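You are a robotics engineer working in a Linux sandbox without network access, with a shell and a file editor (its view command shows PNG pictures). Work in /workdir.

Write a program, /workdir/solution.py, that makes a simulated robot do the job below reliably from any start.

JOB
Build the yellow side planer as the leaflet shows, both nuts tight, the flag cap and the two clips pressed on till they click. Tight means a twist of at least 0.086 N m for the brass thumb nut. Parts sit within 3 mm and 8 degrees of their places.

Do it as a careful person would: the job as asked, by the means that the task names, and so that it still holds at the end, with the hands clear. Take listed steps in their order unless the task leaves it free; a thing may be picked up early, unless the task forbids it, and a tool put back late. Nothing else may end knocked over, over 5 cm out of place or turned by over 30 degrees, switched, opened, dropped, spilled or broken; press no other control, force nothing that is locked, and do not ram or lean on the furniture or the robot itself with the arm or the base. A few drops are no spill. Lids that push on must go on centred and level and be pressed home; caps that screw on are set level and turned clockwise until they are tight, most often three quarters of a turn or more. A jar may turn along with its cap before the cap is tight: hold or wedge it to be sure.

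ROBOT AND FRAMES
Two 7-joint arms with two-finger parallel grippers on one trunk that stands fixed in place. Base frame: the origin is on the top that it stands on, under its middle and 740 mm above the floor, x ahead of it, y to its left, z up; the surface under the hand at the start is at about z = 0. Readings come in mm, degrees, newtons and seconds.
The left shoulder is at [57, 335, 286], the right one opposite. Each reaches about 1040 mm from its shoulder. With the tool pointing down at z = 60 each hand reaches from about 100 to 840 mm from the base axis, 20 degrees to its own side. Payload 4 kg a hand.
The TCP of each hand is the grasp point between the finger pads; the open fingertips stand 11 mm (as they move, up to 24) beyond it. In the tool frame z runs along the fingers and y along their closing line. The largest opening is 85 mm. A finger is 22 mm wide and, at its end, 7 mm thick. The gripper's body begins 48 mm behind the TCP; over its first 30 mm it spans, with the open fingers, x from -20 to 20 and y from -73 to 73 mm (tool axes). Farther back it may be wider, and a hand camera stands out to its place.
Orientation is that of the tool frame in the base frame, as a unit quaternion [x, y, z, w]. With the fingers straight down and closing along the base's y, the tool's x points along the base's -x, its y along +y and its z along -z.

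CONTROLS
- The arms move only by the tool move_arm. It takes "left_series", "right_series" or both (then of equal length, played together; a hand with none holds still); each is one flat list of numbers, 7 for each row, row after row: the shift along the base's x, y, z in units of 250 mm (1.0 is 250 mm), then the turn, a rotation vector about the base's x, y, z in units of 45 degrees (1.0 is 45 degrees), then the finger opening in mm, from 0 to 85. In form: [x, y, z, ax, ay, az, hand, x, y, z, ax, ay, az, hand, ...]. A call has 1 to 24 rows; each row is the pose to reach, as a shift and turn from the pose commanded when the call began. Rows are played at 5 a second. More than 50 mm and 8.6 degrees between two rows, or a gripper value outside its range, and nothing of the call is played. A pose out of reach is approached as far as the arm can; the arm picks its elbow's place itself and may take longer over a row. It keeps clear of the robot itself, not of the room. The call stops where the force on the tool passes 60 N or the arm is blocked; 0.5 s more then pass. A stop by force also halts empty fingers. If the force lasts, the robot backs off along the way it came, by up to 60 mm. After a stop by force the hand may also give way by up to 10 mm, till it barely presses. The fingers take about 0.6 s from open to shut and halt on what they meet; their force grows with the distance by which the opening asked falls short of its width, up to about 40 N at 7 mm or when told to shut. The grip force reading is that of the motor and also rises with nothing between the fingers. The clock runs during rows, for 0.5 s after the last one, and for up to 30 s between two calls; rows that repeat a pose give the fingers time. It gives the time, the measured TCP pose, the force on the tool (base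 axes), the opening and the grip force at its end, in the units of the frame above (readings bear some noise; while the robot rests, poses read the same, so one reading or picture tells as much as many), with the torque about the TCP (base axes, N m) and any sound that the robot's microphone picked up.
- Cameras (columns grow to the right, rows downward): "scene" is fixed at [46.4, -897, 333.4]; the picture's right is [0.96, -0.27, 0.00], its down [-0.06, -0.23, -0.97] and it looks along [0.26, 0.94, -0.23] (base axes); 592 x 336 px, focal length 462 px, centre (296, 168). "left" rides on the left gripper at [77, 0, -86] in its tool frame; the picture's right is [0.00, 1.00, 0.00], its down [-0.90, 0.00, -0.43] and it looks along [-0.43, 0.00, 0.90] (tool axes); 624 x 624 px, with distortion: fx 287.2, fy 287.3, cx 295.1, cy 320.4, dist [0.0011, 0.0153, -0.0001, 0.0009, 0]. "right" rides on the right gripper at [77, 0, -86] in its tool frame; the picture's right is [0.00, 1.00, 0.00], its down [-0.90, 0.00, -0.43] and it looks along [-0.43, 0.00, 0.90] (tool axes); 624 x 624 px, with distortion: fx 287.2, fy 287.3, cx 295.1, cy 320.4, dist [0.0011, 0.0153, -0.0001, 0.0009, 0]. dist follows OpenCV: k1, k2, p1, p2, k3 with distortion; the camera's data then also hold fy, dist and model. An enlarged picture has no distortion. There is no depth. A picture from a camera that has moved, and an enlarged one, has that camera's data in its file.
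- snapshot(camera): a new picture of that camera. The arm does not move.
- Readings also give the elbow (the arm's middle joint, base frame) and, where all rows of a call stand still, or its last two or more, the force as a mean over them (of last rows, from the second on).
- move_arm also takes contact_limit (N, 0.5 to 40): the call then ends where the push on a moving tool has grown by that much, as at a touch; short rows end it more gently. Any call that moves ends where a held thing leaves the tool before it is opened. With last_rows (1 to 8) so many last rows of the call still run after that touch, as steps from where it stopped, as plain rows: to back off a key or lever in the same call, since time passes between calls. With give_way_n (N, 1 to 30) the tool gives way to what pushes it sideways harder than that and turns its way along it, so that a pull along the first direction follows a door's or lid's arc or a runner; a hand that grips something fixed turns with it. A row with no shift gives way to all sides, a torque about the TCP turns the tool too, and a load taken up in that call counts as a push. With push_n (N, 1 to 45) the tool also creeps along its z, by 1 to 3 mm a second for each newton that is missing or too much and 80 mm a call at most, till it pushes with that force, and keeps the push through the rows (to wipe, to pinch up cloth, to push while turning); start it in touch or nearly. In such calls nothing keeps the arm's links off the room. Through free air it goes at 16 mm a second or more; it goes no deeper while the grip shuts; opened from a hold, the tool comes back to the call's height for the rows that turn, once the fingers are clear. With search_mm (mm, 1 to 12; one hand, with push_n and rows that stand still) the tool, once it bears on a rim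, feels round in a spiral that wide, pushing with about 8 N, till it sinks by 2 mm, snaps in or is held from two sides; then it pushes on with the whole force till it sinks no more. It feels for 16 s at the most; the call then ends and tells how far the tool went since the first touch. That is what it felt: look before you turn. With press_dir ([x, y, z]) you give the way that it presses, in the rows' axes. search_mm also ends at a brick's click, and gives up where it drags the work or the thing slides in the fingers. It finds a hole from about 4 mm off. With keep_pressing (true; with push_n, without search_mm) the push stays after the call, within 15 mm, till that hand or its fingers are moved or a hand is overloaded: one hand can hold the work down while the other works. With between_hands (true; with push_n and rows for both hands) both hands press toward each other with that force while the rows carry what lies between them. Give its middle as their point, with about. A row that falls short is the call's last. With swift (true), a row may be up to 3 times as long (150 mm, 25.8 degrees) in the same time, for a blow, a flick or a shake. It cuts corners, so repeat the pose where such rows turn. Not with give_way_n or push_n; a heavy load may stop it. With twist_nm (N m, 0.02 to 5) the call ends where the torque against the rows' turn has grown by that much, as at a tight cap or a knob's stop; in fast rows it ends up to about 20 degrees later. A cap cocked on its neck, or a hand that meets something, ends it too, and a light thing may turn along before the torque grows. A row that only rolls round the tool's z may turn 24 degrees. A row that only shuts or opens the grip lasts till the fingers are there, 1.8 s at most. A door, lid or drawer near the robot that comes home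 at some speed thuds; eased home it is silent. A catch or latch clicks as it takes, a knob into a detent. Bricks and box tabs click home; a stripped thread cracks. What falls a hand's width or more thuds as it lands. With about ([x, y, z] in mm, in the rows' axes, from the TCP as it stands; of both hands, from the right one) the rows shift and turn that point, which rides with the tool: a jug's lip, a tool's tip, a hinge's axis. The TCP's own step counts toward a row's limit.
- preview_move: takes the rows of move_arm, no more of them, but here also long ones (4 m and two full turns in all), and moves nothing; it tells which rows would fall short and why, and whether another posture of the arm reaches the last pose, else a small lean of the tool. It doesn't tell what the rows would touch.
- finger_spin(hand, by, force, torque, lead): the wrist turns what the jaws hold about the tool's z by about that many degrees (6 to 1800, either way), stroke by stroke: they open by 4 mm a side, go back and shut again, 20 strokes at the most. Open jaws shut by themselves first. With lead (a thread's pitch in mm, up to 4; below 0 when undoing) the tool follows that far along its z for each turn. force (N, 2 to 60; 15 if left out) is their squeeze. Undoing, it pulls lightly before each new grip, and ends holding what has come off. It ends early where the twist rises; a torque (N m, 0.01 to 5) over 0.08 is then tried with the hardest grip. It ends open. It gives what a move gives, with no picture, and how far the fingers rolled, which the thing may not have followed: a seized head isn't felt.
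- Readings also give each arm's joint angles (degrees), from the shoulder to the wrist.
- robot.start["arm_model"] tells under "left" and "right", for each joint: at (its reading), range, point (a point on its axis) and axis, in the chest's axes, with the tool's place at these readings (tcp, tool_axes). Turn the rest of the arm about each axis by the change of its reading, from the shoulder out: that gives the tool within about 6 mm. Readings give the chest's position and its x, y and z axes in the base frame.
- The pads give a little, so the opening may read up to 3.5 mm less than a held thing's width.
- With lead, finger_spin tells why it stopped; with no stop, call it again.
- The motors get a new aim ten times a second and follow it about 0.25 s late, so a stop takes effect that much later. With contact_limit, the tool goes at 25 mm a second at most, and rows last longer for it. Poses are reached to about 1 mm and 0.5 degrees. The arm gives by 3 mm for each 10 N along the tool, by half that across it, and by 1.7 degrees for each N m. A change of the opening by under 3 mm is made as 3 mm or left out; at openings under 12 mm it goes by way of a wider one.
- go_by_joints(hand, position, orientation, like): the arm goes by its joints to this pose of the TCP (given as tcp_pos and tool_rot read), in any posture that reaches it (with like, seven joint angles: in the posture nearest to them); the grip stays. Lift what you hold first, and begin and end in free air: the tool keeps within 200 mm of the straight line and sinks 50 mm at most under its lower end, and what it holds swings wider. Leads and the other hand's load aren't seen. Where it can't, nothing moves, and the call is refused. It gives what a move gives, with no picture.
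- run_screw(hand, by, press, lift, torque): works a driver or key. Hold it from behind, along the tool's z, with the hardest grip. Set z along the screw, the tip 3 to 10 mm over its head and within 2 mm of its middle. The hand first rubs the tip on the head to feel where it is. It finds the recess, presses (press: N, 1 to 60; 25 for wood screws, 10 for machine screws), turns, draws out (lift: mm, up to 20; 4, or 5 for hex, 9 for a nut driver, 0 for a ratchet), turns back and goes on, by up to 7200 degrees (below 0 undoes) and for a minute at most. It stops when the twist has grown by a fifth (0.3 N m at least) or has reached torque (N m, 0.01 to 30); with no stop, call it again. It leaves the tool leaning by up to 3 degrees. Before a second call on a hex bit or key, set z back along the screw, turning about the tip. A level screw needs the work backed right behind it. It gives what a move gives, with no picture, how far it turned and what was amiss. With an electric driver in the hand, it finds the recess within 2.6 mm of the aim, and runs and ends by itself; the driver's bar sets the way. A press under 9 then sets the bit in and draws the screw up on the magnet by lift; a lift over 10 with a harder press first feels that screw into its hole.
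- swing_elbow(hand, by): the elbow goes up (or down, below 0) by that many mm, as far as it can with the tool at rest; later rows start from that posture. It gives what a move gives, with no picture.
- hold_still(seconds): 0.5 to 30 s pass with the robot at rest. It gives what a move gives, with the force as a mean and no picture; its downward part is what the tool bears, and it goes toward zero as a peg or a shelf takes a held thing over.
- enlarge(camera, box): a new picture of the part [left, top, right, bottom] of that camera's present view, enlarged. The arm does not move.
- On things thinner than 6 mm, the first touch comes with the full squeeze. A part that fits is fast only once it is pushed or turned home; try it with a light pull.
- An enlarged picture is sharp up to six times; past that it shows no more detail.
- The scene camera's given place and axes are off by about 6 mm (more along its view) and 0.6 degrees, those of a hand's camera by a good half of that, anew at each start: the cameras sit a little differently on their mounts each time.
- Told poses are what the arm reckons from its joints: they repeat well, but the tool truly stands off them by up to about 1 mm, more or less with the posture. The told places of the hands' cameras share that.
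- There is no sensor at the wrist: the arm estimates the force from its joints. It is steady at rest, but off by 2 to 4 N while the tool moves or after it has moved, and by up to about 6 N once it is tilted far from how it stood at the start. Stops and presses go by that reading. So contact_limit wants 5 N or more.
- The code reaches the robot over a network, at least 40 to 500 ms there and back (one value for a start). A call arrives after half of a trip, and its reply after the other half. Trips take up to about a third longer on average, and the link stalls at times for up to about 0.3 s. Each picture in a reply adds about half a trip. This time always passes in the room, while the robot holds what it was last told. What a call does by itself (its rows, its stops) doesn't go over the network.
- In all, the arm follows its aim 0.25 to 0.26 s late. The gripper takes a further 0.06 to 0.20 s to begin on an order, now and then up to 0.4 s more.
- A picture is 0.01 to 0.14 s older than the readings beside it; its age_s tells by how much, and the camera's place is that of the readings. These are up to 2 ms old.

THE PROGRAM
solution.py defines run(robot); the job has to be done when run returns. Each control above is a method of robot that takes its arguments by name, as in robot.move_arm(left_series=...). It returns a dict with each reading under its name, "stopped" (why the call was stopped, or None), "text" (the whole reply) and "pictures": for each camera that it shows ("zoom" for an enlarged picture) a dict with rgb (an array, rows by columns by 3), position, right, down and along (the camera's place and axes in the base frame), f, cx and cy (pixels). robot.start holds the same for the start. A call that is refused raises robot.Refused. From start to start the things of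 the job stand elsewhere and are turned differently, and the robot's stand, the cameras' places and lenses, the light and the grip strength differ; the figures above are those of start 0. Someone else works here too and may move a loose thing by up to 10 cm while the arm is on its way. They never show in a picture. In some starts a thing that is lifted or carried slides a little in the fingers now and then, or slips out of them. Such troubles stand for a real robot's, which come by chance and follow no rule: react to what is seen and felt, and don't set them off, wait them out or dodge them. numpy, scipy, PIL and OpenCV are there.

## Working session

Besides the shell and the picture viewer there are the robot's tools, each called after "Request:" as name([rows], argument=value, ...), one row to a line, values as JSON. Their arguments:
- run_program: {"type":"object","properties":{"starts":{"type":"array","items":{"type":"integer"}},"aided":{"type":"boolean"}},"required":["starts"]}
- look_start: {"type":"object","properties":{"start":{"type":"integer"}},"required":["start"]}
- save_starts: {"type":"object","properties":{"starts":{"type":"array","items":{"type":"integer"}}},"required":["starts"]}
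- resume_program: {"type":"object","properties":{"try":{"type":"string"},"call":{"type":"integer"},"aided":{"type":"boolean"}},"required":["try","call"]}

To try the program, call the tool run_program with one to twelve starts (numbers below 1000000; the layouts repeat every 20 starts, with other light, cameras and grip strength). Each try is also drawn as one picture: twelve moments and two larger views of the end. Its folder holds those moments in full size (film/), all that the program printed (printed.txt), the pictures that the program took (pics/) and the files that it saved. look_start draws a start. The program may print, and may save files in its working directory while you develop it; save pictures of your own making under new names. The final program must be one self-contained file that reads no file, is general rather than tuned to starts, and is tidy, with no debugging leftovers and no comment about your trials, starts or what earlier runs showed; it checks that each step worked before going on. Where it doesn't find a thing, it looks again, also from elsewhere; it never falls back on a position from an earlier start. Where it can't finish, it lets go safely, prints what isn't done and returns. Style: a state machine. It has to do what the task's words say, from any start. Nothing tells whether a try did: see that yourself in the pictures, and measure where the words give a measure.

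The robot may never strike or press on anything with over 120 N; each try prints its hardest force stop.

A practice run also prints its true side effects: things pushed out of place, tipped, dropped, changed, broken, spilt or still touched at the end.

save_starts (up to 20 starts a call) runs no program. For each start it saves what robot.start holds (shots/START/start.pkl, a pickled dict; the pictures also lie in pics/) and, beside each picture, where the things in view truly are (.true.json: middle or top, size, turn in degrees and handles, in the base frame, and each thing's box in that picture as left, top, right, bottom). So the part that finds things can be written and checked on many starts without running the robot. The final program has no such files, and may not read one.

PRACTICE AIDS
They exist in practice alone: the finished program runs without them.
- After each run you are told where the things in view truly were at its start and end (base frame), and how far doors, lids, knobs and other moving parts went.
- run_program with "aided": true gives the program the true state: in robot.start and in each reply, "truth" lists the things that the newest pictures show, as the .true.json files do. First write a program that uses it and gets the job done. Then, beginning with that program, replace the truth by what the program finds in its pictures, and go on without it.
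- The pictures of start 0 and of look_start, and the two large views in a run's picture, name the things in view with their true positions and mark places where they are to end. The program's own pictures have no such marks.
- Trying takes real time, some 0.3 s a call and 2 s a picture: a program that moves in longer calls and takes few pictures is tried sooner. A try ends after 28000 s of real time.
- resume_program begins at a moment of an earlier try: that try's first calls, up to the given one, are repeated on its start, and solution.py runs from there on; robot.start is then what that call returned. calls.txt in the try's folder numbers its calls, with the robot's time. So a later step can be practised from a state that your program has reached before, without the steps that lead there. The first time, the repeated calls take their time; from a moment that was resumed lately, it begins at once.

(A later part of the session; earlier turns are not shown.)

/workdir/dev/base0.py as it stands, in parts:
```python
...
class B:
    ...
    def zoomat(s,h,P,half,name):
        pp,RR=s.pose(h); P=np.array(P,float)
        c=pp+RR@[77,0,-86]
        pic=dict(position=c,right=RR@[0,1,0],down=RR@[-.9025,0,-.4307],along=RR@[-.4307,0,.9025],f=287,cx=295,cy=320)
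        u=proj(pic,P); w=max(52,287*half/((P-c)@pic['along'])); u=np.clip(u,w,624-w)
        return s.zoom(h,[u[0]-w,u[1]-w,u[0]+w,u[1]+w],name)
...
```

View /workdir/v/a.png

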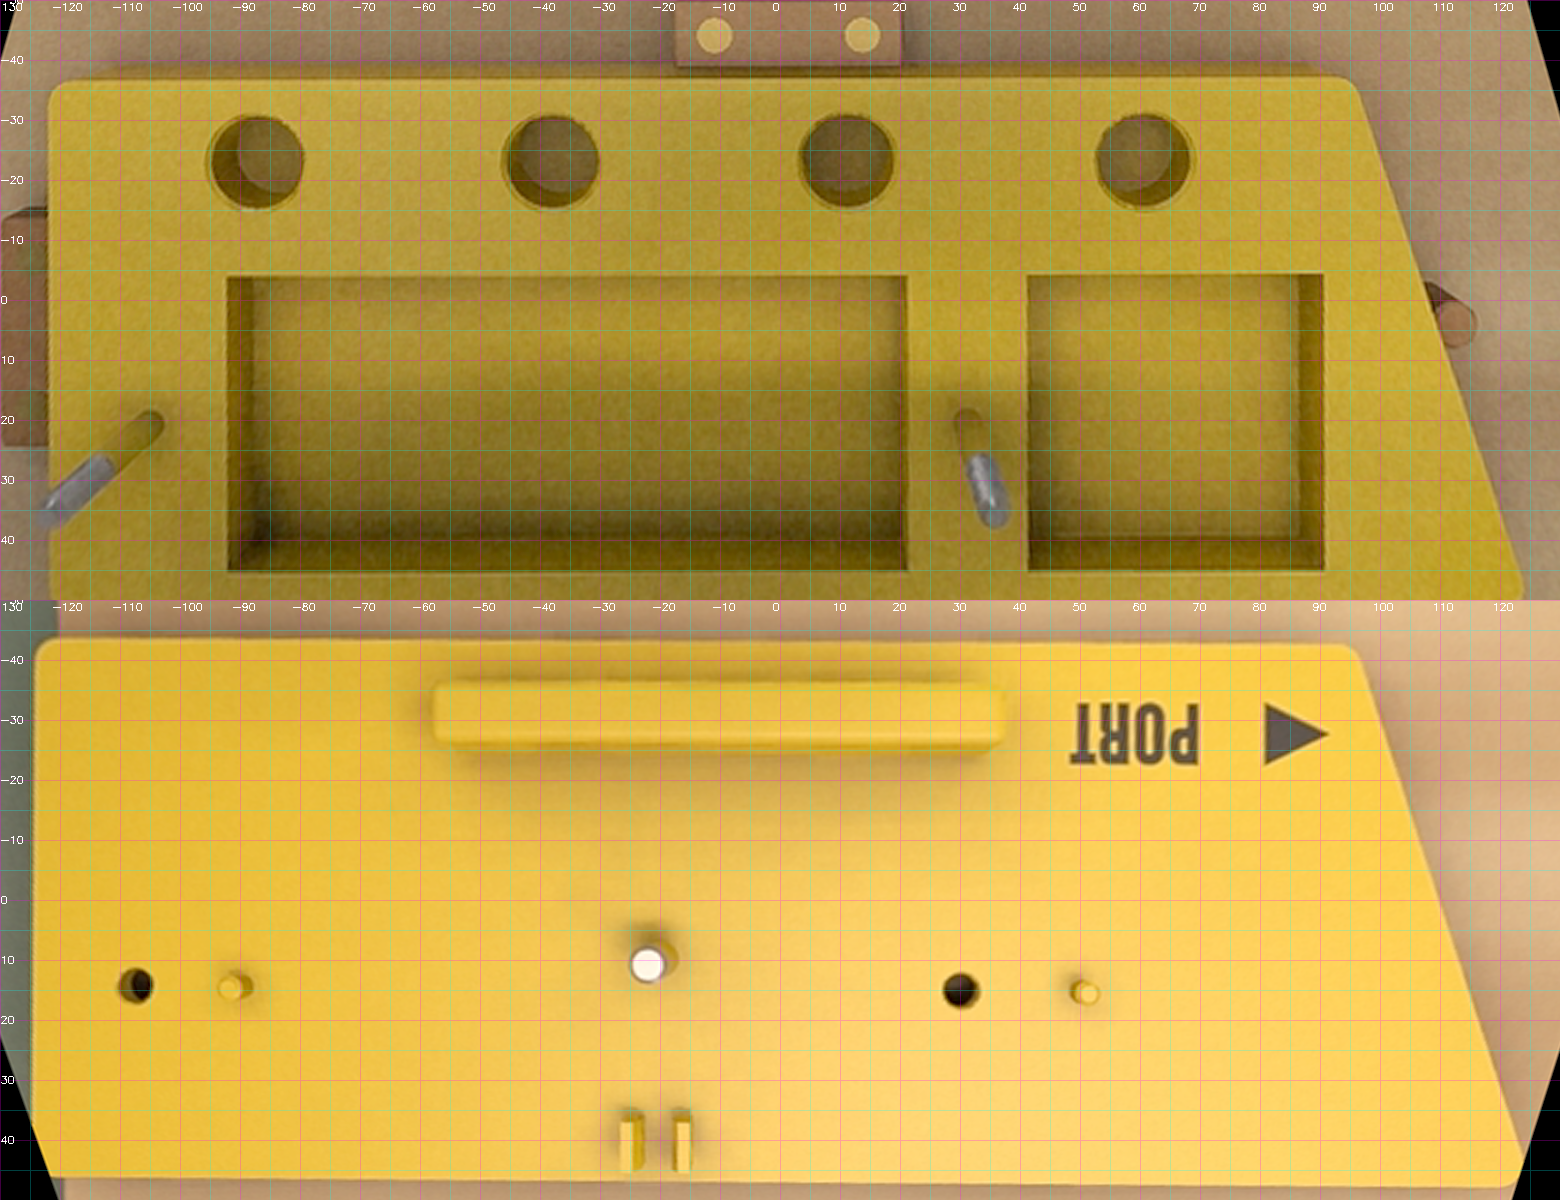

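```bash
mkdir -p /workdir/src; cd /workdir; cat > src/a_geom.py <<'EOF'
import itertools
from dataclasses import dataclass, field

import cv2
import numpy as np
from scipy.spatial import ConvexHull, cKDTree
from scipy.spatial.transform import Rotation

EX, EY, EZ = np.eye(3)


# ---------------------------------------------------------------- poses (4 x 4, mm and degrees)

def unit(v):
    v = np.asarray(v, float)
    return v / np.maximum(np.linalg.norm(v, axis=-1, keepdims=True), 1e-12)


def pose(rot=None, at=(0, 0, 0)):
    T = np.eye(4)
    if rot is not None:
        T[:3, :3] = rot
    T[:3, 3] = at
    return T


def shift(x=0.0, y=0.0, z=0.0):
    return pose(at=(x, y, z))


def rotation(vector):
    return cv2.Rodrigues(np.radians(np.asarray(vector, float)))[0]


def rotation_vector(rot):
    return np.degrees(Rotation.from_matrix(rot[:3, :3]).as_rotvec())


def turn(axis, degrees):
    return pose(rotation(unit(axis) * degrees))


def inv(T):
    return pose(T[:3, :3].T, -T[:3, :3].T @ T[:3, 3])


def apply(T, points):
    return np.asarray(points, float) @ T[:3, :3].T + T[:3, 3]


def nudged(T, step):
    """T shifted by step[:3] and turned about its own origin by step[3:], in the parent's axes."""
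    return pose(rotation(step[3:]) @ T[:3, :3], T[:3, 3] + step[:3])


def step_between(A, B):
    """The step for which nudged(A, step) is B."""
    return np.r_[B[:3, 3] - A[:3, 3], rotation_vector(B[:3, :3] @ A[:3, :3].T)]


def angle_between(a, b):
    return float(np.degrees(np.arccos(np.clip(unit(a) @ unit(b), -1, 1))))


def swing(a, b):
    """The smallest rotation that takes direction a to direction b."""
    axis = np.cross(unit(a), unit(b))
    if np.linalg.norm(axis) < 1e-8:
        axis = np.cross(a, EX if abs(unit(a)[0]) < 0.9 else EY)
    return rotation(unit(axis) * angle_between(a, b))


def yaw_of(T):
    return float(np.degrees(np.arctan2(T[1, 0] - T[0, 1], T[0, 0] + T[1, 1])))


def levelled(T):
    return pose(rotation(EZ * yaw_of(T)), T[:3, 3])


# ---------------------------------------------------------------- shapes

class Solid:
    """The convex hull of some corners, grown by a rounding radius."""

    def __init__(self, corners, rounding=0.0, outlined=True):
        self.corners = np.asarray(corners, float)
        self.rounding = rounding
        self.outlined = outlined
        self.planes = np.unique(np.round(ConvexHull(self.corners).equations, 4), axis=0)
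        self.planes[:, 3] -= rounding

    def gap(self, points):
        return (points @ self.planes[:, :3].T + self.planes[:, 3]).max(axis=1)

    def hides(self, eye, points, grown=0.0):
        """Which points lie behind or inside the solid, seen from the eye."""
        start = self.planes[:, :3] @ eye + self.planes[:, 3] - grown
        slope = (points - eye) @ self.planes[:, :3].T
        slope = np.where(np.abs(slope) < 1e-9, 1e-9, slope)
        cut = -start / slope
        enter = np.where(slope < 0, cut, 0.0).max(axis=1)
        leave = np.where(slope > 0, cut, 1.0).min(axis=1)
        return enter < np.minimum(leave, 1.0)

    def skin(self, spacing):
        """Points spread over the surface."""
        hull = ConvexHull(self.corners)
        points = []
        for (a, b, c), plane in zip(self.corners[hull.simplices], hull.equations):
            n = int(max(np.linalg.norm(b - a), np.linalg.norm(c - a), np.linalg.norm(c - b)) / spacing * 1.5) + 1
            i, j = np.triu_indices(n + 1)
            points.append(a + np.outer(i / n, b - a) + np.outer(1 - j / n, c - a) + plane[:3] * self.rounding)
        points = np.vstack(points)
        return points[np.unique(np.round(points / spacing), axis=0, return_index=True)[1]]


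def box(xs, ys, zs, rounding=0.0, outlined=True):
    spans = [(min(s) + rounding, max(s) - rounding) for s in (xs, ys, zs)]
    return Solid(list(itertools.product(*spans)), rounding, outlined)


def ring(x, y, z, radius, count=36):
    a = np.arange(count) * 2 * np.pi / count
    return np.c_[x + radius * np.cos(a), y + radius * np.sin(a), np.full(count, float(z))]


def lathe(profile, x=0.0, y=0.0, count=36, outlined=True):
    """A turned solid from (radius, z) pairs."""
    return Solid(np.vstack([ring(x, y, z, r, count) for r, z in profile]), outlined=outlined)


def mark(corners, facing=EZ, spacing=2.0, closed=True, trim=0.0):
    """A line on a face: rows of point, direction and the face's normal."""
    corners = np.asarray(corners, float)
    rows = []
    for a, b in zip(corners, np.roll(corners, -1, axis=0) if closed else corners[1:]):
        length = np.linalg.norm(b - a) - 2 * trim
        n = max(1, round(length / spacing))
        for s in trim + (np.arange(n) + 0.5) * length / n:
            rows.append(np.r_[a + unit(b - a) * s, unit(b - a), facing])
    return np.array(rows)


def round_mark(x, y, z, radius, facing=EZ, count=24):
    points = ring(x, y, z, radius, count)
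    return np.c_[points, np.cross(EZ, unit(points - (x, y, z))), np.tile(facing, (count, 1))]


class Shape:
    """A rigid thing: convex solids, and lines on them that show in a picture."""

    def __init__(self, solids, marks=()):
        self.solids = list(solids)
        self.marks = np.vstack(marks) if len(marks) else np.zeros((0, 9))
        self._skins = {}

    def skin(self, spacing=2.5):
        if spacing not in self._skins:
            self._skins[spacing] = np.vstack([s.skin(spacing) for s in self.solids])
        return self._skins[spacing]

    def gap(self, points):
        return np.min([s.gap(points) for s in self.solids], axis=0)

    def hides(self, T, eye, points, grown=0.0):
        back = inv(T)
        eye, points = apply(back, eye), apply(back, points)
        hidden = np.zeros(len(points), bool)
        for solid in self.solids:
            hidden |= solid.hides(eye, points, grown)
        return hidden

    def lowest(self, T):
        return min(apply(T, s.corners)[:, 2].min() - s.rounding for s in self.solids)
EOF
cat > src/c_fit.py <<'EOF'


# ---------------------------------------------------------------- fitting shapes to pictures

class View:
    """A picture without distortion, its camera's pose, and the (shape, pose) pairs that may hide things in it."""

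    def __init__(self, picture, camera, screens=()):
        self.rgb = picture["rgb"]
        self.f = picture["f"]
        self.centre = np.array([picture["cx"], picture["cy"]]) + PIXEL_ORIGIN
        self.camera = camera
        self.screens = list(screens)
        self.size = np.array(self.rgb.shape[1::-1])
        self.smooth = cv2.GaussianBlur(self.rgb.astype(np.float32), (0, 0), 0.9)

    @property
    def eye(self):
        return self.camera[:3, 3]

    def project(self, points):
        local = (np.asarray(points, float) - self.eye) @ self.camera[:3, :3]
        depth = np.maximum(local[..., 2], 1.0)
        return self.centre + self.f * local[..., :2] / depth[..., None], depth

    def at_height(self, pixels, z):
        flat = (np.asarray(pixels, float) - self.centre) / self.f
        rays = np.concatenate([flat, np.ones_like(flat[..., :1])], axis=-1) @ self.camera[:3, :3].T
        return self.eye + rays * ((z - self.eye[2]) / np.minimum(rays[..., 2], -1e-3))[..., None]

    def inside(self, pixels, border=0.0):
        return np.all((pixels >= np.reshape(border, (-1, 1))) & (pixels <= self.size - 1 - np.reshape(border, (-1, 1))), axis=-1)

    def sees(self, points, grown=0.5):
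        seen = self.inside(self.project(points)[0], 2.0)
        for shape, T in self.screens:
            seen &= ~shape.hides(T, self.eye, points, grown)
        return seen

    def outlines(self, shape, T):
        """For each solid: its outline's corners in the shape's frame, their pixels, and the rounding in pixels."""
        for solid in shape.solids:
            pixels, depth = self.project(apply(T, solid.corners))
            order = cv2.convexHull(pixels.astype(np.float32), returnPoints=False)[:, 0]
            yield solid, solid.corners[order], pixels[order], solid.rounding * self.f / depth.mean()

    def mask(self, shape, T, grown=0.0):
        image = np.zeros(self.size[::-1], np.uint8)
        scale = self.f / self.project(T[:3, 3])[1]
        for _, _, pixels, rounding in self.outlines(shape, T):
            polygon = np.round(np.clip(pixels, -2e4, 2e4) * 8).astype(np.int32)
            cv2.fillConvexPoly(image, polygon, 1, shift=3)
            width = int(min(2 * (rounding + grown * scale), 200))
            if width > 1:
                cv2.polylines(image, [polygon], True, 1, width, shift=3)
        return image.astype(bool)


def outward(pixels):
    """Outward normals of the sides of a convex polygon, and the sides' lengths."""
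    sides = np.roll(pixels, -1, axis=0) - pixels
    normals = unit(sides[:, ::-1] * (1, -1))
    if np.sum(normals * (pixels - pixels.mean(axis=0))) < 0:
        normals = -normals
    return normals, np.linalg.norm(sides, axis=1)


def edge_points(shape, T, view, spacing=5.0):
    """Where the shape's edges ought to show: points (shape's frame), picture normals, and which are outline."""
    outlines = [(s, c, p, r) + outward(p) for s, c, p, r in view.outlines(shape, T)]
    points, normals = [np.zeros((0, 3))], [np.zeros((0, 2))]
    for solid, corners, pixels, rounding, side_normals, lengths in outlines:
        if not solid.outlined:
            continue
        ends = np.cumsum(lengths)
        along = np.arange(spacing / 2, ends[-1], max(spacing, ends[-1] / 400))
        side = np.searchsorted(ends, along)
        share = (1 - (ends[side] - along) / np.maximum(lengths[side], 1e-9))[:, None]
        local = corners[side] * (1 - share) + corners[(side + 1) % len(corners)] * share
        normal = side_normals[side]
        world = apply(T, local)
        lines = view.project(world)[0] - view.centre
        across = unit(np.c_[normal, -np.sum(normal * lines, axis=1) / view.f]) @ view.camera[:3, :3].T
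        local = local + solid.rounding * across @ T[:3, :3]
        at = view.project(apply(T, local))[0]
        free = np.ones(len(at), bool)
        for other, _, polygon, grown, other_normals, _ in outlines:
            if other is not solid:
                free &= (at @ other_normals.T - np.sum(polygon * other_normals, axis=1)).max(axis=1) > grown + 1.5
        points.append(local[free])
        normals.append(normal[free])
    count = sum(map(len, points))
    if len(shape.marks):
        world = apply(T, shape.marks[:, :3])
        facing = np.sum(unit(view.eye - world) * (shape.marks[:, 6:] @ T[:3, :3].T), axis=1) > 0.2
        facing &= ~shape.hides(T, view.eye, world + shape.marks[:, 6:] @ T[:3, :3].T * 0.3)
        shown = shape.marks[facing]
        direction = view.project(apply(T, shown[:, :3] + 0.1 * shown[:, 3:6]))[0] - view.project(world[facing])[0]
        points.append(shown[:, :3])
        normals.append(unit(direction[:, ::-1] * (1, -1)))
    points, normals = np.vstack(points), np.vstack(normals)
    outline = np.arange(len(points)) < count
    seen = view.sees(apply(T, points)) if len(points) else np.zeros(0, bool)
    return points[seen], normals[seen], outline[seen]


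def sample(image, pixels):
    pixels = pixels.astype(np.float32)
    return cv2.remap(image, pixels[..., 0], pixels[..., 1], cv2.INTER_LINEAR, borderMode=cv2.BORDER_REPLICATE)


class Edges:
    """The strongest steps in a picture across each expected edge point."""

    KEPT = 4

    def __init__(self, shape, T, view, reach, likeness=None):
        self.view = view
        self.points, self.normals, self.outline = edge_points(shape, T, view)
        self.found = self.strength = np.zeros((0, self.KEPT))
        if not len(self.points):
            return
        pixels, depth = view.project(apply(T, self.points))
        half = int(np.clip(reach * view.f / np.median(depth), 3, 70)) + 3
        steps = np.arange(-half, half + 1)
        line = pixels[:, None] + self.normals[:, None] * steps[:, None]
        aside = self.normals[:, None, ::-1] * (1.5, -1.5)
        profile = sum(sample(view.smooth, line + k * aside) for k in (-1, 0, 1)) / 3
        change = (profile[:, 2:] - profile[:, :-2]) / 2
        height = np.linalg.norm(change, axis=2)
        contrast = np.linalg.norm(change / (profile[:, 1:-1] + 25), axis=2)
        middle, before, after = height[:, 1:-1], height[:, :-2], height[:, 2:]
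        strength = np.where((middle >= before) & (middle > after), contrast[:, 1:-1], 0.0)
        if likeness is not None:
            inner = sample(likeness, line[:, 2:-2] - 3 * self.normals[:, None])
            outer = sample(likeness, line[:, 2:-2] + 3 * self.normals[:, None])
            strength *= np.where(self.outline[:, None], 0.3 + 1.2 * np.clip(inner - outer, -0.15, 1), 1.0)
        fine = 0.5 * (before - after) / np.minimum(before - 2 * middle + after, -1e-6)
        best = np.argsort(-strength, axis=1)[:, :self.KEPT]
        offsets = np.take_along_axis(steps[2:-2] + np.clip(fine, -0.5, 0.5), best, axis=1)
        self.found = np.sum(pixels * self.normals, axis=1)[:, None] + offsets
        self.strength = np.take_along_axis(strength, best, axis=1)

    def misses(self, T):
        """Distance (mm) from each expected point to each step, and its change with a nudge of T."""
        world = apply(T, self.points)
        pixels, depth = self.view.project(world)
        lines = (pixels - self.view.centre) / self.view.f
        across = np.c_[self.normals, -np.sum(self.normals * lines, axis=1)] @ self.view.camera[:3, :3].T
        slope = np.c_[across, np.radians(np.cross(world - T[:3, 3], across))]
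        return (self.found - np.sum(pixels * self.normals, axis=1)[:, None]) * (depth / self.view.f)[:, None], slope

    def pulls(self, T, spread):
        """The likeliest step for each point: its miss, its weight and the slope."""
        miss, slope = self.misses(T)
        strongest = self.strength.max(axis=1, keepdims=True) + 1e-9
        belief = self.strength ** 2 / (self.strength ** 2 + EDGE_FLOOR ** 2) * (0.15 + 0.85 * self.strength / strongest)
        belief = belief * np.exp(-0.5 * (miss / spread) ** 2)
        best = belief.argmax(axis=1)[:, None]
        return np.take_along_axis(miss, best, axis=1)[:, 0], np.take_along_axis(belief, best, axis=1)[:, 0], slope


@dataclass
class Fit:
    pose: np.ndarray
    support: float        # the share of expected edge points that the pictures bear out
    count: int            # how many edge points were in view


def fit_shape(shape, T, views, sigma, reach=2.0, expected=None, likeness=None):
    """Moves a shape until its edges lie on those of the views.

    sigma tells how far (mm, degrees; the views' axes) it may be from `expected`, which is T if left out.
    """
    expected = T if expected is None else expected
    stiffness = np.diag(1 / np.square(np.asarray(sigma, float)))
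    likeness = likeness or [None] * len(views)
    pixel = max(view.project(T[:3, 3])[1] / view.f for view in views)
    finest = max(0.15, 0.7 * pixel)
    spreads = [max(finest, reach * 0.6 ** k) for k in range(max(0, int(np.log(reach / finest) / 0.51)) + 3)]
    for spread in spreads:
        edges = [Edges(shape, T, view, 2 * spread, like) for view, like in zip(views, likeness)]
        edges = [e for e in edges if len(e.points)]
        if not edges:
            return Fit(T, 0.0, 0)
        for _ in range(4):
            miss, weight, slope = (np.concatenate(x) for x in zip(*(e.pulls(T, spread) for e in edges)))
            scaled = slope.T * (weight / (EDGE_DOUBT * spread) ** 2)
            T = nudged(T, np.linalg.solve(scaled @ slope + stiffness,
                                          scaled @ miss + stiffness @ step_between(T, expected)))
    weight = np.concatenate([e.pulls(T, 2 * finest)[1] for e in edges])
    return Fit(T, float(weight.mean()), len(weight))
EOF
cat > dev/lib.py <<'EOF'
import pickle,sys,glob,os
PIXEL_ORIGIN=0.0; EDGE_FLOOR=0.012; EDGE_DOUBT=4.0
for _f in ('a_geom','c_fit'):
    exec(compile(open(f'/workdir/src/{_f}.py').read(),_f,'exec'))
np.set_printoptions(precision=2,suppress=True,linewidth=200)
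def told(p): 
    R=np.c_[p['right'],p['down'],p['along']]; U,_,V=np.linalg.svd(R); return pose(U@V,p['position'])
def load(f): return pickle.load(open(f if f.endswith('.pkl') else f+'.pkl','rb'))
def draw(view,items,s=1.5,gamma=.7):
    im=(255*(view.rgb[...,::-1]/255.)**gamma).astype(np.uint8); im=cv2.resize(im,None,fx=s,fy=s,interpolation=cv2.INTER_CUBIC)
    for sh,T in items:
        P,n,o=edge_points(sh,T,view); u=view.project(apply(T,P))[0]
        for a,oo in zip(u,o): cv2.circle(im,tuple(np.round(((a+.5)*s-.5)*8).astype(int)),7,(0,0,255) if oo else (255,0,0),-1,cv2.LINE_AA,3)
    return im
def tile(ims,cols,out=None):
    h=max(i.shape[0] for i in ims);w=max(i.shape[1] for i in ims)
    ims=[cv2.copyMakeBorder(i,0,h-i.shape[0],0,w-i.shape[1],0) for i in ims]
    while len(ims)%cols: ims.append(ims[0]*0)
    im=np.vstack([np.hstack(ims[k:k+cols]) for k in range(0,len(ims),cols)])
    if out: cv2.imwrite(out,im)
    return im
def bundle(make,par,views,Ts,free,sig,iters=6,spread0=.6,shared=False,verbose=True):
    """fit shape parameters and per-view (or one shared) pose"""
    par=dict(par); Ts=[T.copy() for T in Ts]; T0=[T.copy() for T in Ts]
    n=1 if shared else len(views)
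    for it in range(iters):
        spread=max(.15,spread0*.65**it); sh=make(par); A=[];b=[]
        shs=[make({**par,k:par[k]+1e-3}) for k in free]
        for i,v in enumerate(views):
            j=0 if shared else i; T=Ts[j]
            e=Edges(sh,T,v,2*spread+.3)
            if not len(e.points): continue
            m,w,sl=e.pulls(T,spread); J=np.zeros((len(m),len(free)+6*n)); J[:,len(free)+6*j:len(free)+6*j+6]=sl
            for k,s2 in enumerate(shs):
                P2=edge_points(s2,T,v)[0]; d,idx=cKDTree(P2).query(e.points)
                J[:,k]=np.where(d<.05,np.sum(((P2[idx]-e.points)@T[:3,:3].T)*sl[:,:3],1)/1e-3,0)
            J[:,:len(free)]=np.clip(J[:,:len(free)],-3,3)
            A.append(J*np.sqrt(w)[:,None]/.3);b.append(m*np.sqrt(w)/.3)
        res=np.concatenate(b)*.3
        for j in range(n):
            J=np.zeros((6,len(free)+6*n));J[:,len(free)+6*j:len(free)+6*j+6]=np.diag(1/np.array(sig,float));A.append(J);b.append(step_between(Ts[j],T0[j])/sig)
        J=np.zeros((len(free),len(free)+6*n));J[:,:len(free)]=np.eye(len(free))*2;A.append(J);b.append(np.zeros(len(free)))
        x=np.linalg.lstsq(np.vstack(A),np.concatenate(b),rcond=None)[0]
        for k,name in enumerate(free): par[name]+=x[k]
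        for j in range(n): Ts[j]=nudged(Ts[j],x[len(free)+6*j:len(free)+6*j+6])
    if verbose: print({k:round(float(par[k]),2) for k in free},'rms',res.std())
    return par,Ts
EOF
cat > dev/m_hull.py <<'EOF'
from lib import *
def make(p):
    out=[(-45,-125,0),(-45,p['b0'],0),(45,p['b1'],0),(45,-125,0)]
    out=[(p['xa'],p['ys'],0),(p['xa'],p['b0'],0),(p['xb'],p['b1'],0),(p['xb'],p['ys'],0)]
    L=lambda a,b,n: np.array([np.r_[np.array(a)*(1-s)+np.array(b)*s,unit(np.subtract(b,a)),EZ] for s in np.linspace(.07,.93,n)])
    poly=lambda c,n=30:[L(a,b,n) for a,b in zip(c,c[1:]+c[:1])]
    marks=poly(out,60)
    for a,b in (('l0','l1'),('s0','s1')): marks+=poly([(p['p0'],p[a],0),(p['p1'],p[a],0),(p['p1'],p[b],0),(p['p0'],p[b],0)])
    for k in range(4): marks.append(round_mark(p['hx'],p[f'h{k}'],0,p['hr']))
    for k in range(2): marks.append(round_mark(p['sx'],p[f'sy{k}'],p['sz'],p['sr']))
    return Shape([lathe([(2.5,0),(2.5,28.5),(1.4,29)],13,y,12,False) for y in (-108,30)],marks)
par=dict(xa=-45,xb=45,ys=-125,b0=95,b1=126,p0=-12,p1=38,l0=-95,l1=20,s0=40,s1=90,hx=-31,h0=-90,h1=-40,h2=10,h3=60,hr=8.5,sx=13,sy0=-108,sy1=30,sz=30,sr=1.5)
if __name__=='__main__':
    fs=[f'runs/003_start0/hull{a}_{b}' for a in 'ABC' for b in('top','obl')]+[f'runs/004_start0/calR{k}' for k in range(7)]+[f'runs/004_start0/calL{k}' for k in range(7)]
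    sh=make(par);V=[];Ts=[]
    for f in fs:
        p=load(f);v=View(p,told(p));best=None
        for d in itertools.product((-6,-2,2,6),repeat=2):
            r=fit_shape(sh,shift(330+d[0],-40+d[1],30),[v],[8,8,6,1,1,1],3)
            if best is None or r.support>best.support: best=r
        print(f,step_between(shift(330,-40,30),best.pose),round(best.support,2),best.count);V.append(v);Ts.append(best.pose)
    free=[k for k in par if k not in('xa','ys','s1')]
    par,Ts=bundle(make,par,V,Ts,free,[8,8,6,1,1,1])
    pickle.dump((par,fs,Ts),open('dev/hull.pk','wb'))
    tile([draw(V[i],[(make(par),Ts[i])],1.4) for i in (0,5,6,14)],2,'v/a.png')
EOF
time python3 dev/m_hull.py
```

```text
runs/003_start0/hullA_top [ 8.66  0.99 -2.21 -0.19 -0.41  0.2 ] 0.96 220
runs/003_start0/hullA_obl [ 8.87  1.48  0.03 -0.01  0.34  0.18] 0.89 216
runs/003_start0/hullB_top [ 8.87  1.12 -2.04  0.19  0.53  0.18] 0.93 250
runs/003_start0/hullB_obl [ 9.1   1.26 -0.34  0.12  0.22  0.18] 0.91 247
runs/003_start0/hullC_top [ 9.02  1.01 -1.69 -0.9   0.1  -0.11] 0.91 249
runs/003_start0/hullC_obl [ 9.92  1.4  -1.09  0.18 -0.01  0.26] 0.88 254
runs/004_start0/calR0 [ 8.65  1.54 -2.47 -0.01 -0.06  0.1 ] 0.88 619
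runs/004_start0/calR1 [ 4.26  7.21 -2.3  -0.14  0.15  0.08] 0.91 611
runs/004_start0/calR2 [-2.98  6.29 -2.54 -0.3   0.46  0.18] 0.92 611
runs/004_start0/calR3 [-3.07  6.23 -2.47 -0.28  0.45  0.17] 0.93 611
runs/004_start0/calR4 [ 0.29  9.26  0.38 -0.15  0.34  0.18] 0.88 561
runs/004_start0/calR5 [10.33  1.49  0.9  -0.12  0.06  0.02] 0.87 620
runs/004_start0/calR6 [ 5.87  1.09 -4.61 -0.02  0.11  0.06] 0.93 620
runs/004_start0/calL0 [-1.86 -0.15  1.4  -0.49  0.05 -0.43] 0.87 618
runs/004_start0/calL1 [-0.44 -0.77  1.39 -0.38 -0.18 -0.41] 0.91 591
runs/004_start0/calL2 [ 0.89  0.11  1.26 -0.04  0.1  -0.29] 0.89 597
runs/004_start0/calL3 [ 0.99  2.22  1.25  0.2   0.34 -0.27] 0.89 619
runs/004_start0/calL4 [ 0.69 -0.72  0.76 -0.11  0.05 -0.43] 0.89 561
runs/004_start0/calL5 [-2.19 -0.03  0.62 -0.34  0.07 -0.65] 0.86 603
runs/004_start0/calL6 [-1.47  0.01  2.02 -0.57  0.2  -0.22] 0.92 620
{'xb': 45.1, 'b0': 95.17, 'b1': 125.13, 'p0': -11.85, 'p1': 38.0, 'l0': -94.9, 'l1': 19.98, 's0': 40.09, 'hx': -30.93, 'h0': -89.83, 'h1': -40.19, 'h2': 9.65, 'h3': 59.63, 'hr': 8.05, 'sx': 13.1, 'sy0': -107.82, 'sy1': 29.9, 'sz': 28.55, 'sr': 1.44} rms 0.04946983795553331
real	0m11.285s
user	0m11.775s
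sys	0m0.265s
```

View /workdir/v/a.png

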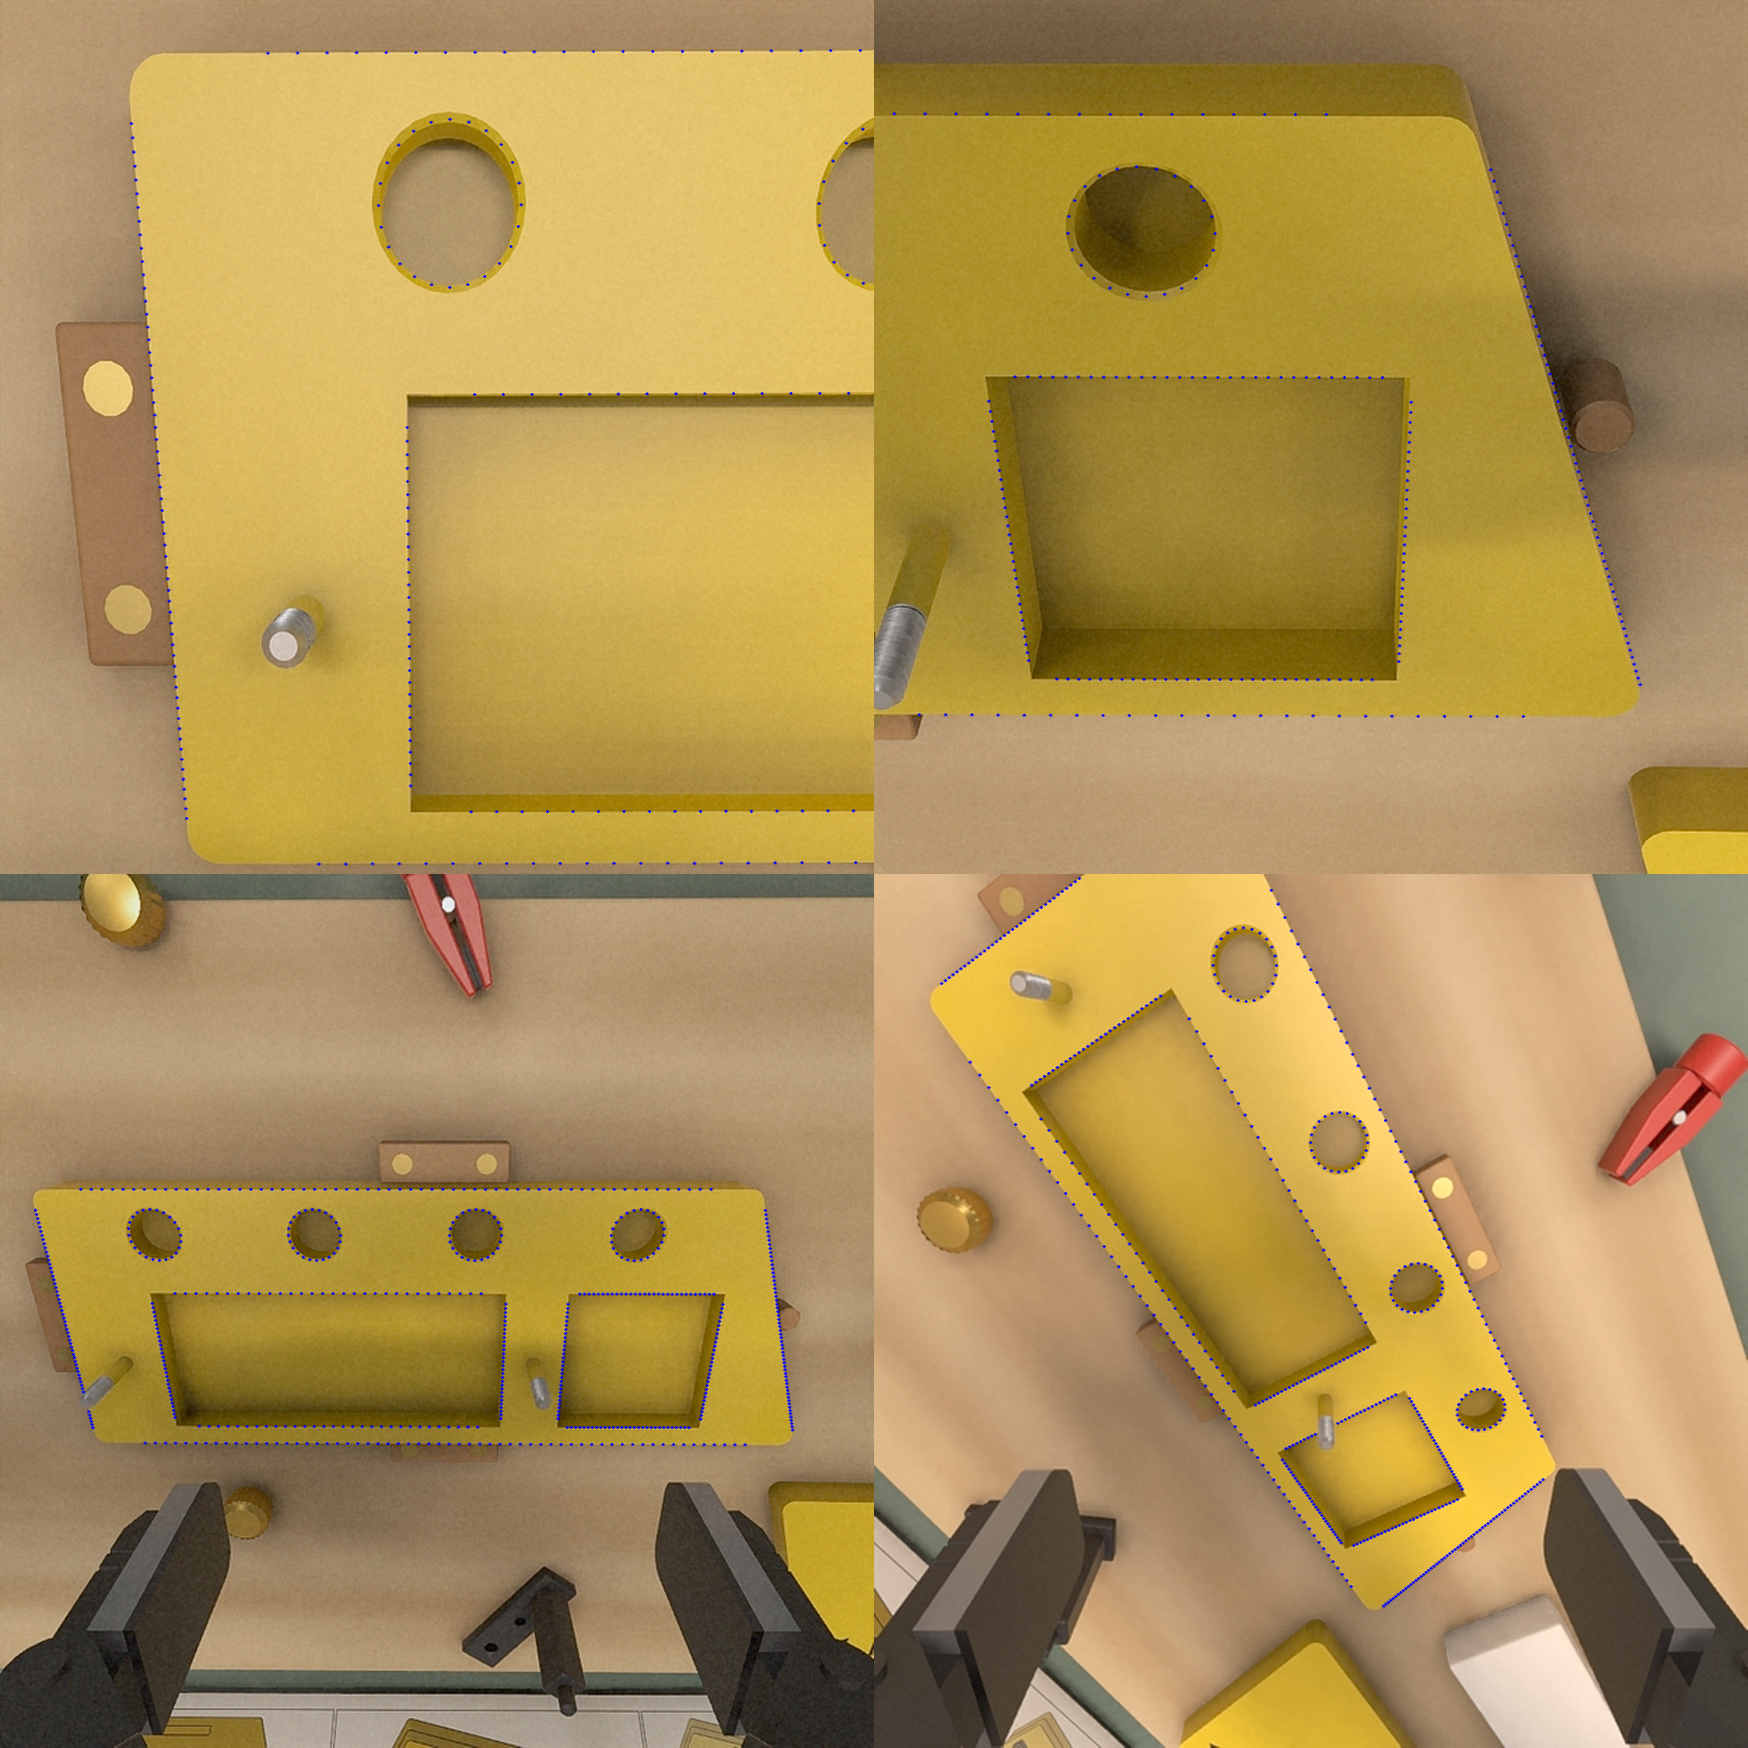

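```bash
cd /workdir; cat > dev/m_he.py <<'EOF'
from lib import *
from scipy.optimize import least_squares
out=[(-45,-125,0),(-45,95,0),(45,125,0),(45,-125,0)]
rectm=lambda a,b:mark([(-12,a,0),(38,a,0),(38,b,0),(-12,b,0)],trim=1)
HULL=Shape([lathe([(2.5,0),(2.5,28.5),(1.4,29)],13,y,12,False) for y in (-108,30)],[mark(out,trim=6),rectm(-95,20),rectm(40,90)])
a=np.radians(25.5); NOM=pose(np.c_[[0,1,0],[-np.cos(a),0,-np.sin(a)],[-np.sin(a),0,np.cos(a)]],[77,0,-86])
def tool_of(p,h):
    R=told(p)[:3,:3]@NOM[:3,:3].T
    return pose(R,p['state'][h+'_tcp_pos'])
if __name__=='__main__':
  par,fs,Ts=pickle.load(open('dev/hull.pk','rb'))
  out={}
  for h,tag in(('right','calR'),('left','calL')):
    D=[]
    for f,T in zip(fs,Ts):
        if tag not in f: continue
        p=load(f);v=View(p,told(p));r=fit_shape(HULL,T,[v],[8,8,6,1,1,1],.6)
        D.append((tool_of(p,h),told(p),inv(r.pose)@told(p)))
    print('angle check',np.mean([rotation_vector(Rotation.from_quat(load(f)['state'][h+'_tool_rot']).as_matrix().T@tool_of(load(f),h)[:3,:3]) for f in fs if tag in f],0))
    for mode in ('tcp','cam'):
        def res(x):
            X=nudged(NOM if mode=='tcp' else np.eye(4),x[:6]);H=nudged(shift(330,-40,30),x[6:])
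            return np.concatenate([step_between((t if mode=='tcp' else c)@X,H@m)*[1,1,1,3,3,3] for t,c,m in D])
        s=least_squares(res,np.zeros(12));print(h,mode,s.x,np.std(s.fun));print(s.fun.reshape(-1,6)/[1,1,1,3,3,3])
        out[h,mode]=(nudged(NOM if mode=='tcp' else np.eye(4),s.x[:6]),nudged(shift(330,-40,30),s.x[6:]))
  pickle.dump(out,open('dev/he.pk','wb'))
EOF
python3 dev/m_he.py
```

```text
angle check [-0.    0.02 -0.09]
right tcp [ 6.8  -0.11 -6.24  0.19  0.05 -0.04 -0.09  0.39  2.28 -0.04  0.06  0.21] 0.16458299879153548
[[ 0.15  0.05  0.01 -0.05  0.09 -0.05]
 [ 0.23  0.04  0.06  0.04  0.12  0.01]
 [-0.11 -0.02  0.11 -0.   -0.   -0.  ]
 [ 0.26  0.17 -0.13 -0.03  0.02  0.  ]
 [-0.4  -0.17 -0.01  0.06 -0.15  0.02]
 [ 0.03 -0.2  -0.13  0.08 -0.08  0.01]
 [-0.16  0.13  0.09 -0.05 -0.    0.  ]]
right cam [-0.19 -3.52 -8.81  0.05 -0.18 -0.07  1.17  0.41  4.06 -0.04  0.06  0.15] 0.17276043187059492
[[ 0.12  0.04  0.   -0.05  0.09 -0.05]
 [ 0.14 -0.24 -0.06  0.04  0.12  0.01]
 [ 0.02  0.09  0.11  0.   -0.   -0.  ]
 [ 0.16  0.25  0.06 -0.03  0.02  0.  ]
 [-0.45 -0.2  -0.04  0.06 -0.16  0.02]
 [ 0.11 -0.24 -0.05  0.06 -0.07  0.  ]
 [-0.09  0.29 -0.02 -0.02  0.   -0.  ]]
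angle check [ 0.03  0.04 -0.07]
left tcp [-1.75 -0.44  1.64 -0.33 -0.   -0.42 -1.09  0.37  0.75  0.02  0.12  0.09] 0.24640612282690158
[[ 0.35  0.23 -0.13 -0.    0.08  0.01]
 [ 0.76 -0.24  0.23  0.03  0.14  0.02]
 [-0.14 -0.08 -0.11  0.04 -0.12 -0.02]
 [ 0.08  0.29  0.16 -0.03  0.06 -0.02]
 [-0.64 -0.23  0.14  0.02 -0.11 -0.01]
 [-0.07 -0.23 -0.    0.08  0.03  0.04]
 [-0.33  0.26 -0.29 -0.03 -0.1  -0.01]]
left cam [-0.58  0.75  2.01 -0.    0.48 -0.23 -0.53  1.08  0.06  0.02  0.12  0.09] 0.21055534905397438
[[ 0.2   0.2  -0.02 -0.    0.09  0.01]
 [ 0.58 -0.05  0.12  0.03  0.14  0.02]
 [-0.11  0.12  0.23  0.04 -0.12 -0.02]
 [ 0.16  0.08 -0.08 -0.03  0.06 -0.02]
 [-0.45 -0.26  0.13  0.02 -0.11 -0.01]
 [-0.03 -0.21 -0.04  0.08  0.03  0.04]
 [-0.34  0.12 -0.34 -0.03 -0.09 -0.01]]
```

```bash
cd /workdir; cat >> dev/lib.py <<'EOF'
_a=np.radians(25.5); NOM=pose(np.c_[[0,1,0],[-np.cos(_a),0,-np.sin(_a)],[-np.sin(_a),0,np.cos(_a)]],[77,0,-86])
def tool_of(p,h): return pose(told(p)[:3,:3]@NOM[:3,:3].T,p['state'][h+'_tcp_pos'])
def view0(f,h):
    X,H=pickle.load(open('/workdir/dev/he.pk','rb'))[h,'tcp']; p=load(f)
    return View(p,shift(330,-40,30)@inv(H)@tool_of(p,h)@X)
def rectv(v,T,eu,ev,ur,vr,s,O=(0,0,0),grid=5,lab=10,gamma=.6):
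    uu,vv=np.meshgrid(np.arange(ur[0],ur[1],1/s),np.arange(vr[0],vr[1],1/s))
    P=apply(T,np.array(O,float)+uu[...,None]*np.array(eu,float)+vv[...,None]*np.array(ev,float))
    u=v.project(P)[0].astype(np.float32)
    im=cv2.remap(v.rgb,u[...,0],u[...,1],cv2.INTER_CUBIC)[...,::-1].copy()
    im=(255*(im/255.)**gamma).astype(np.uint8); o=im.copy()
    for a in range(int(np.ceil(ur[0]/grid))*grid,int(ur[1]),grid):
        x=int(round((a-ur[0])*s)); cv2.line(o,(x,0),(x,im.shape[0]),(255,255,0) if a%lab else (255,0,255),1)
    for a in range(int(np.ceil(vr[0]/grid))*grid,int(vr[1]),grid):
        y=int(round((a-vr[0])*s)); cv2.line(o,(0,y),(im.shape[1],y),(255,255,0) if a%lab else (255,0,255),1)
    im=cv2.addWeighted(im,.8,o,.2,0)
    for a in range(int(np.ceil(ur[0]/lab))*lab,int(ur[1]),lab): cv2.putText(im,str(a),(int((a-ur[0])*s)-8,10),0,.35,(255,255,255),1)
    for a in range(int(np.ceil(vr[0]/lab))*lab,int(vr[1]),lab): cv2.putText(im,str(a),(0,int((a-vr[0])*s)+3),0,.35,(255,255,255),1)
    return im
EOF
python3 - <<'EOF'
import sys; sys.path.insert(0,'dev')
from lib import *
he=pickle.load(open('dev/he.pk','rb'))
ims=[]
for f,eu in(('grip0_25',EX),('grip90_25',EY),('grip90_85',EY)):
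    f='runs/004_start0/'+f; v=view0(f,'right'); s=load(f)['state']
    T=shift(330,-40,30)@inv(he['left','tcp'][1])@pose(Rotation.from_quat(s['left_tool_rot']).as_matrix(),s['left_tcp_pos'])
    print(apply(inv(T),v.eye))
    ims.append(rectv(v,T,eu,EZ,(-60,110) if eu is EX else (-80,80),(-200,30),3.8,grid=10,lab=20))
tile(ims,3,'v/a.png')
EOF
```

```text
[   0.84 -384.55  -64.52]
[385.07   0.28 -62.01]
[384.61   0.19 -64.49]
```

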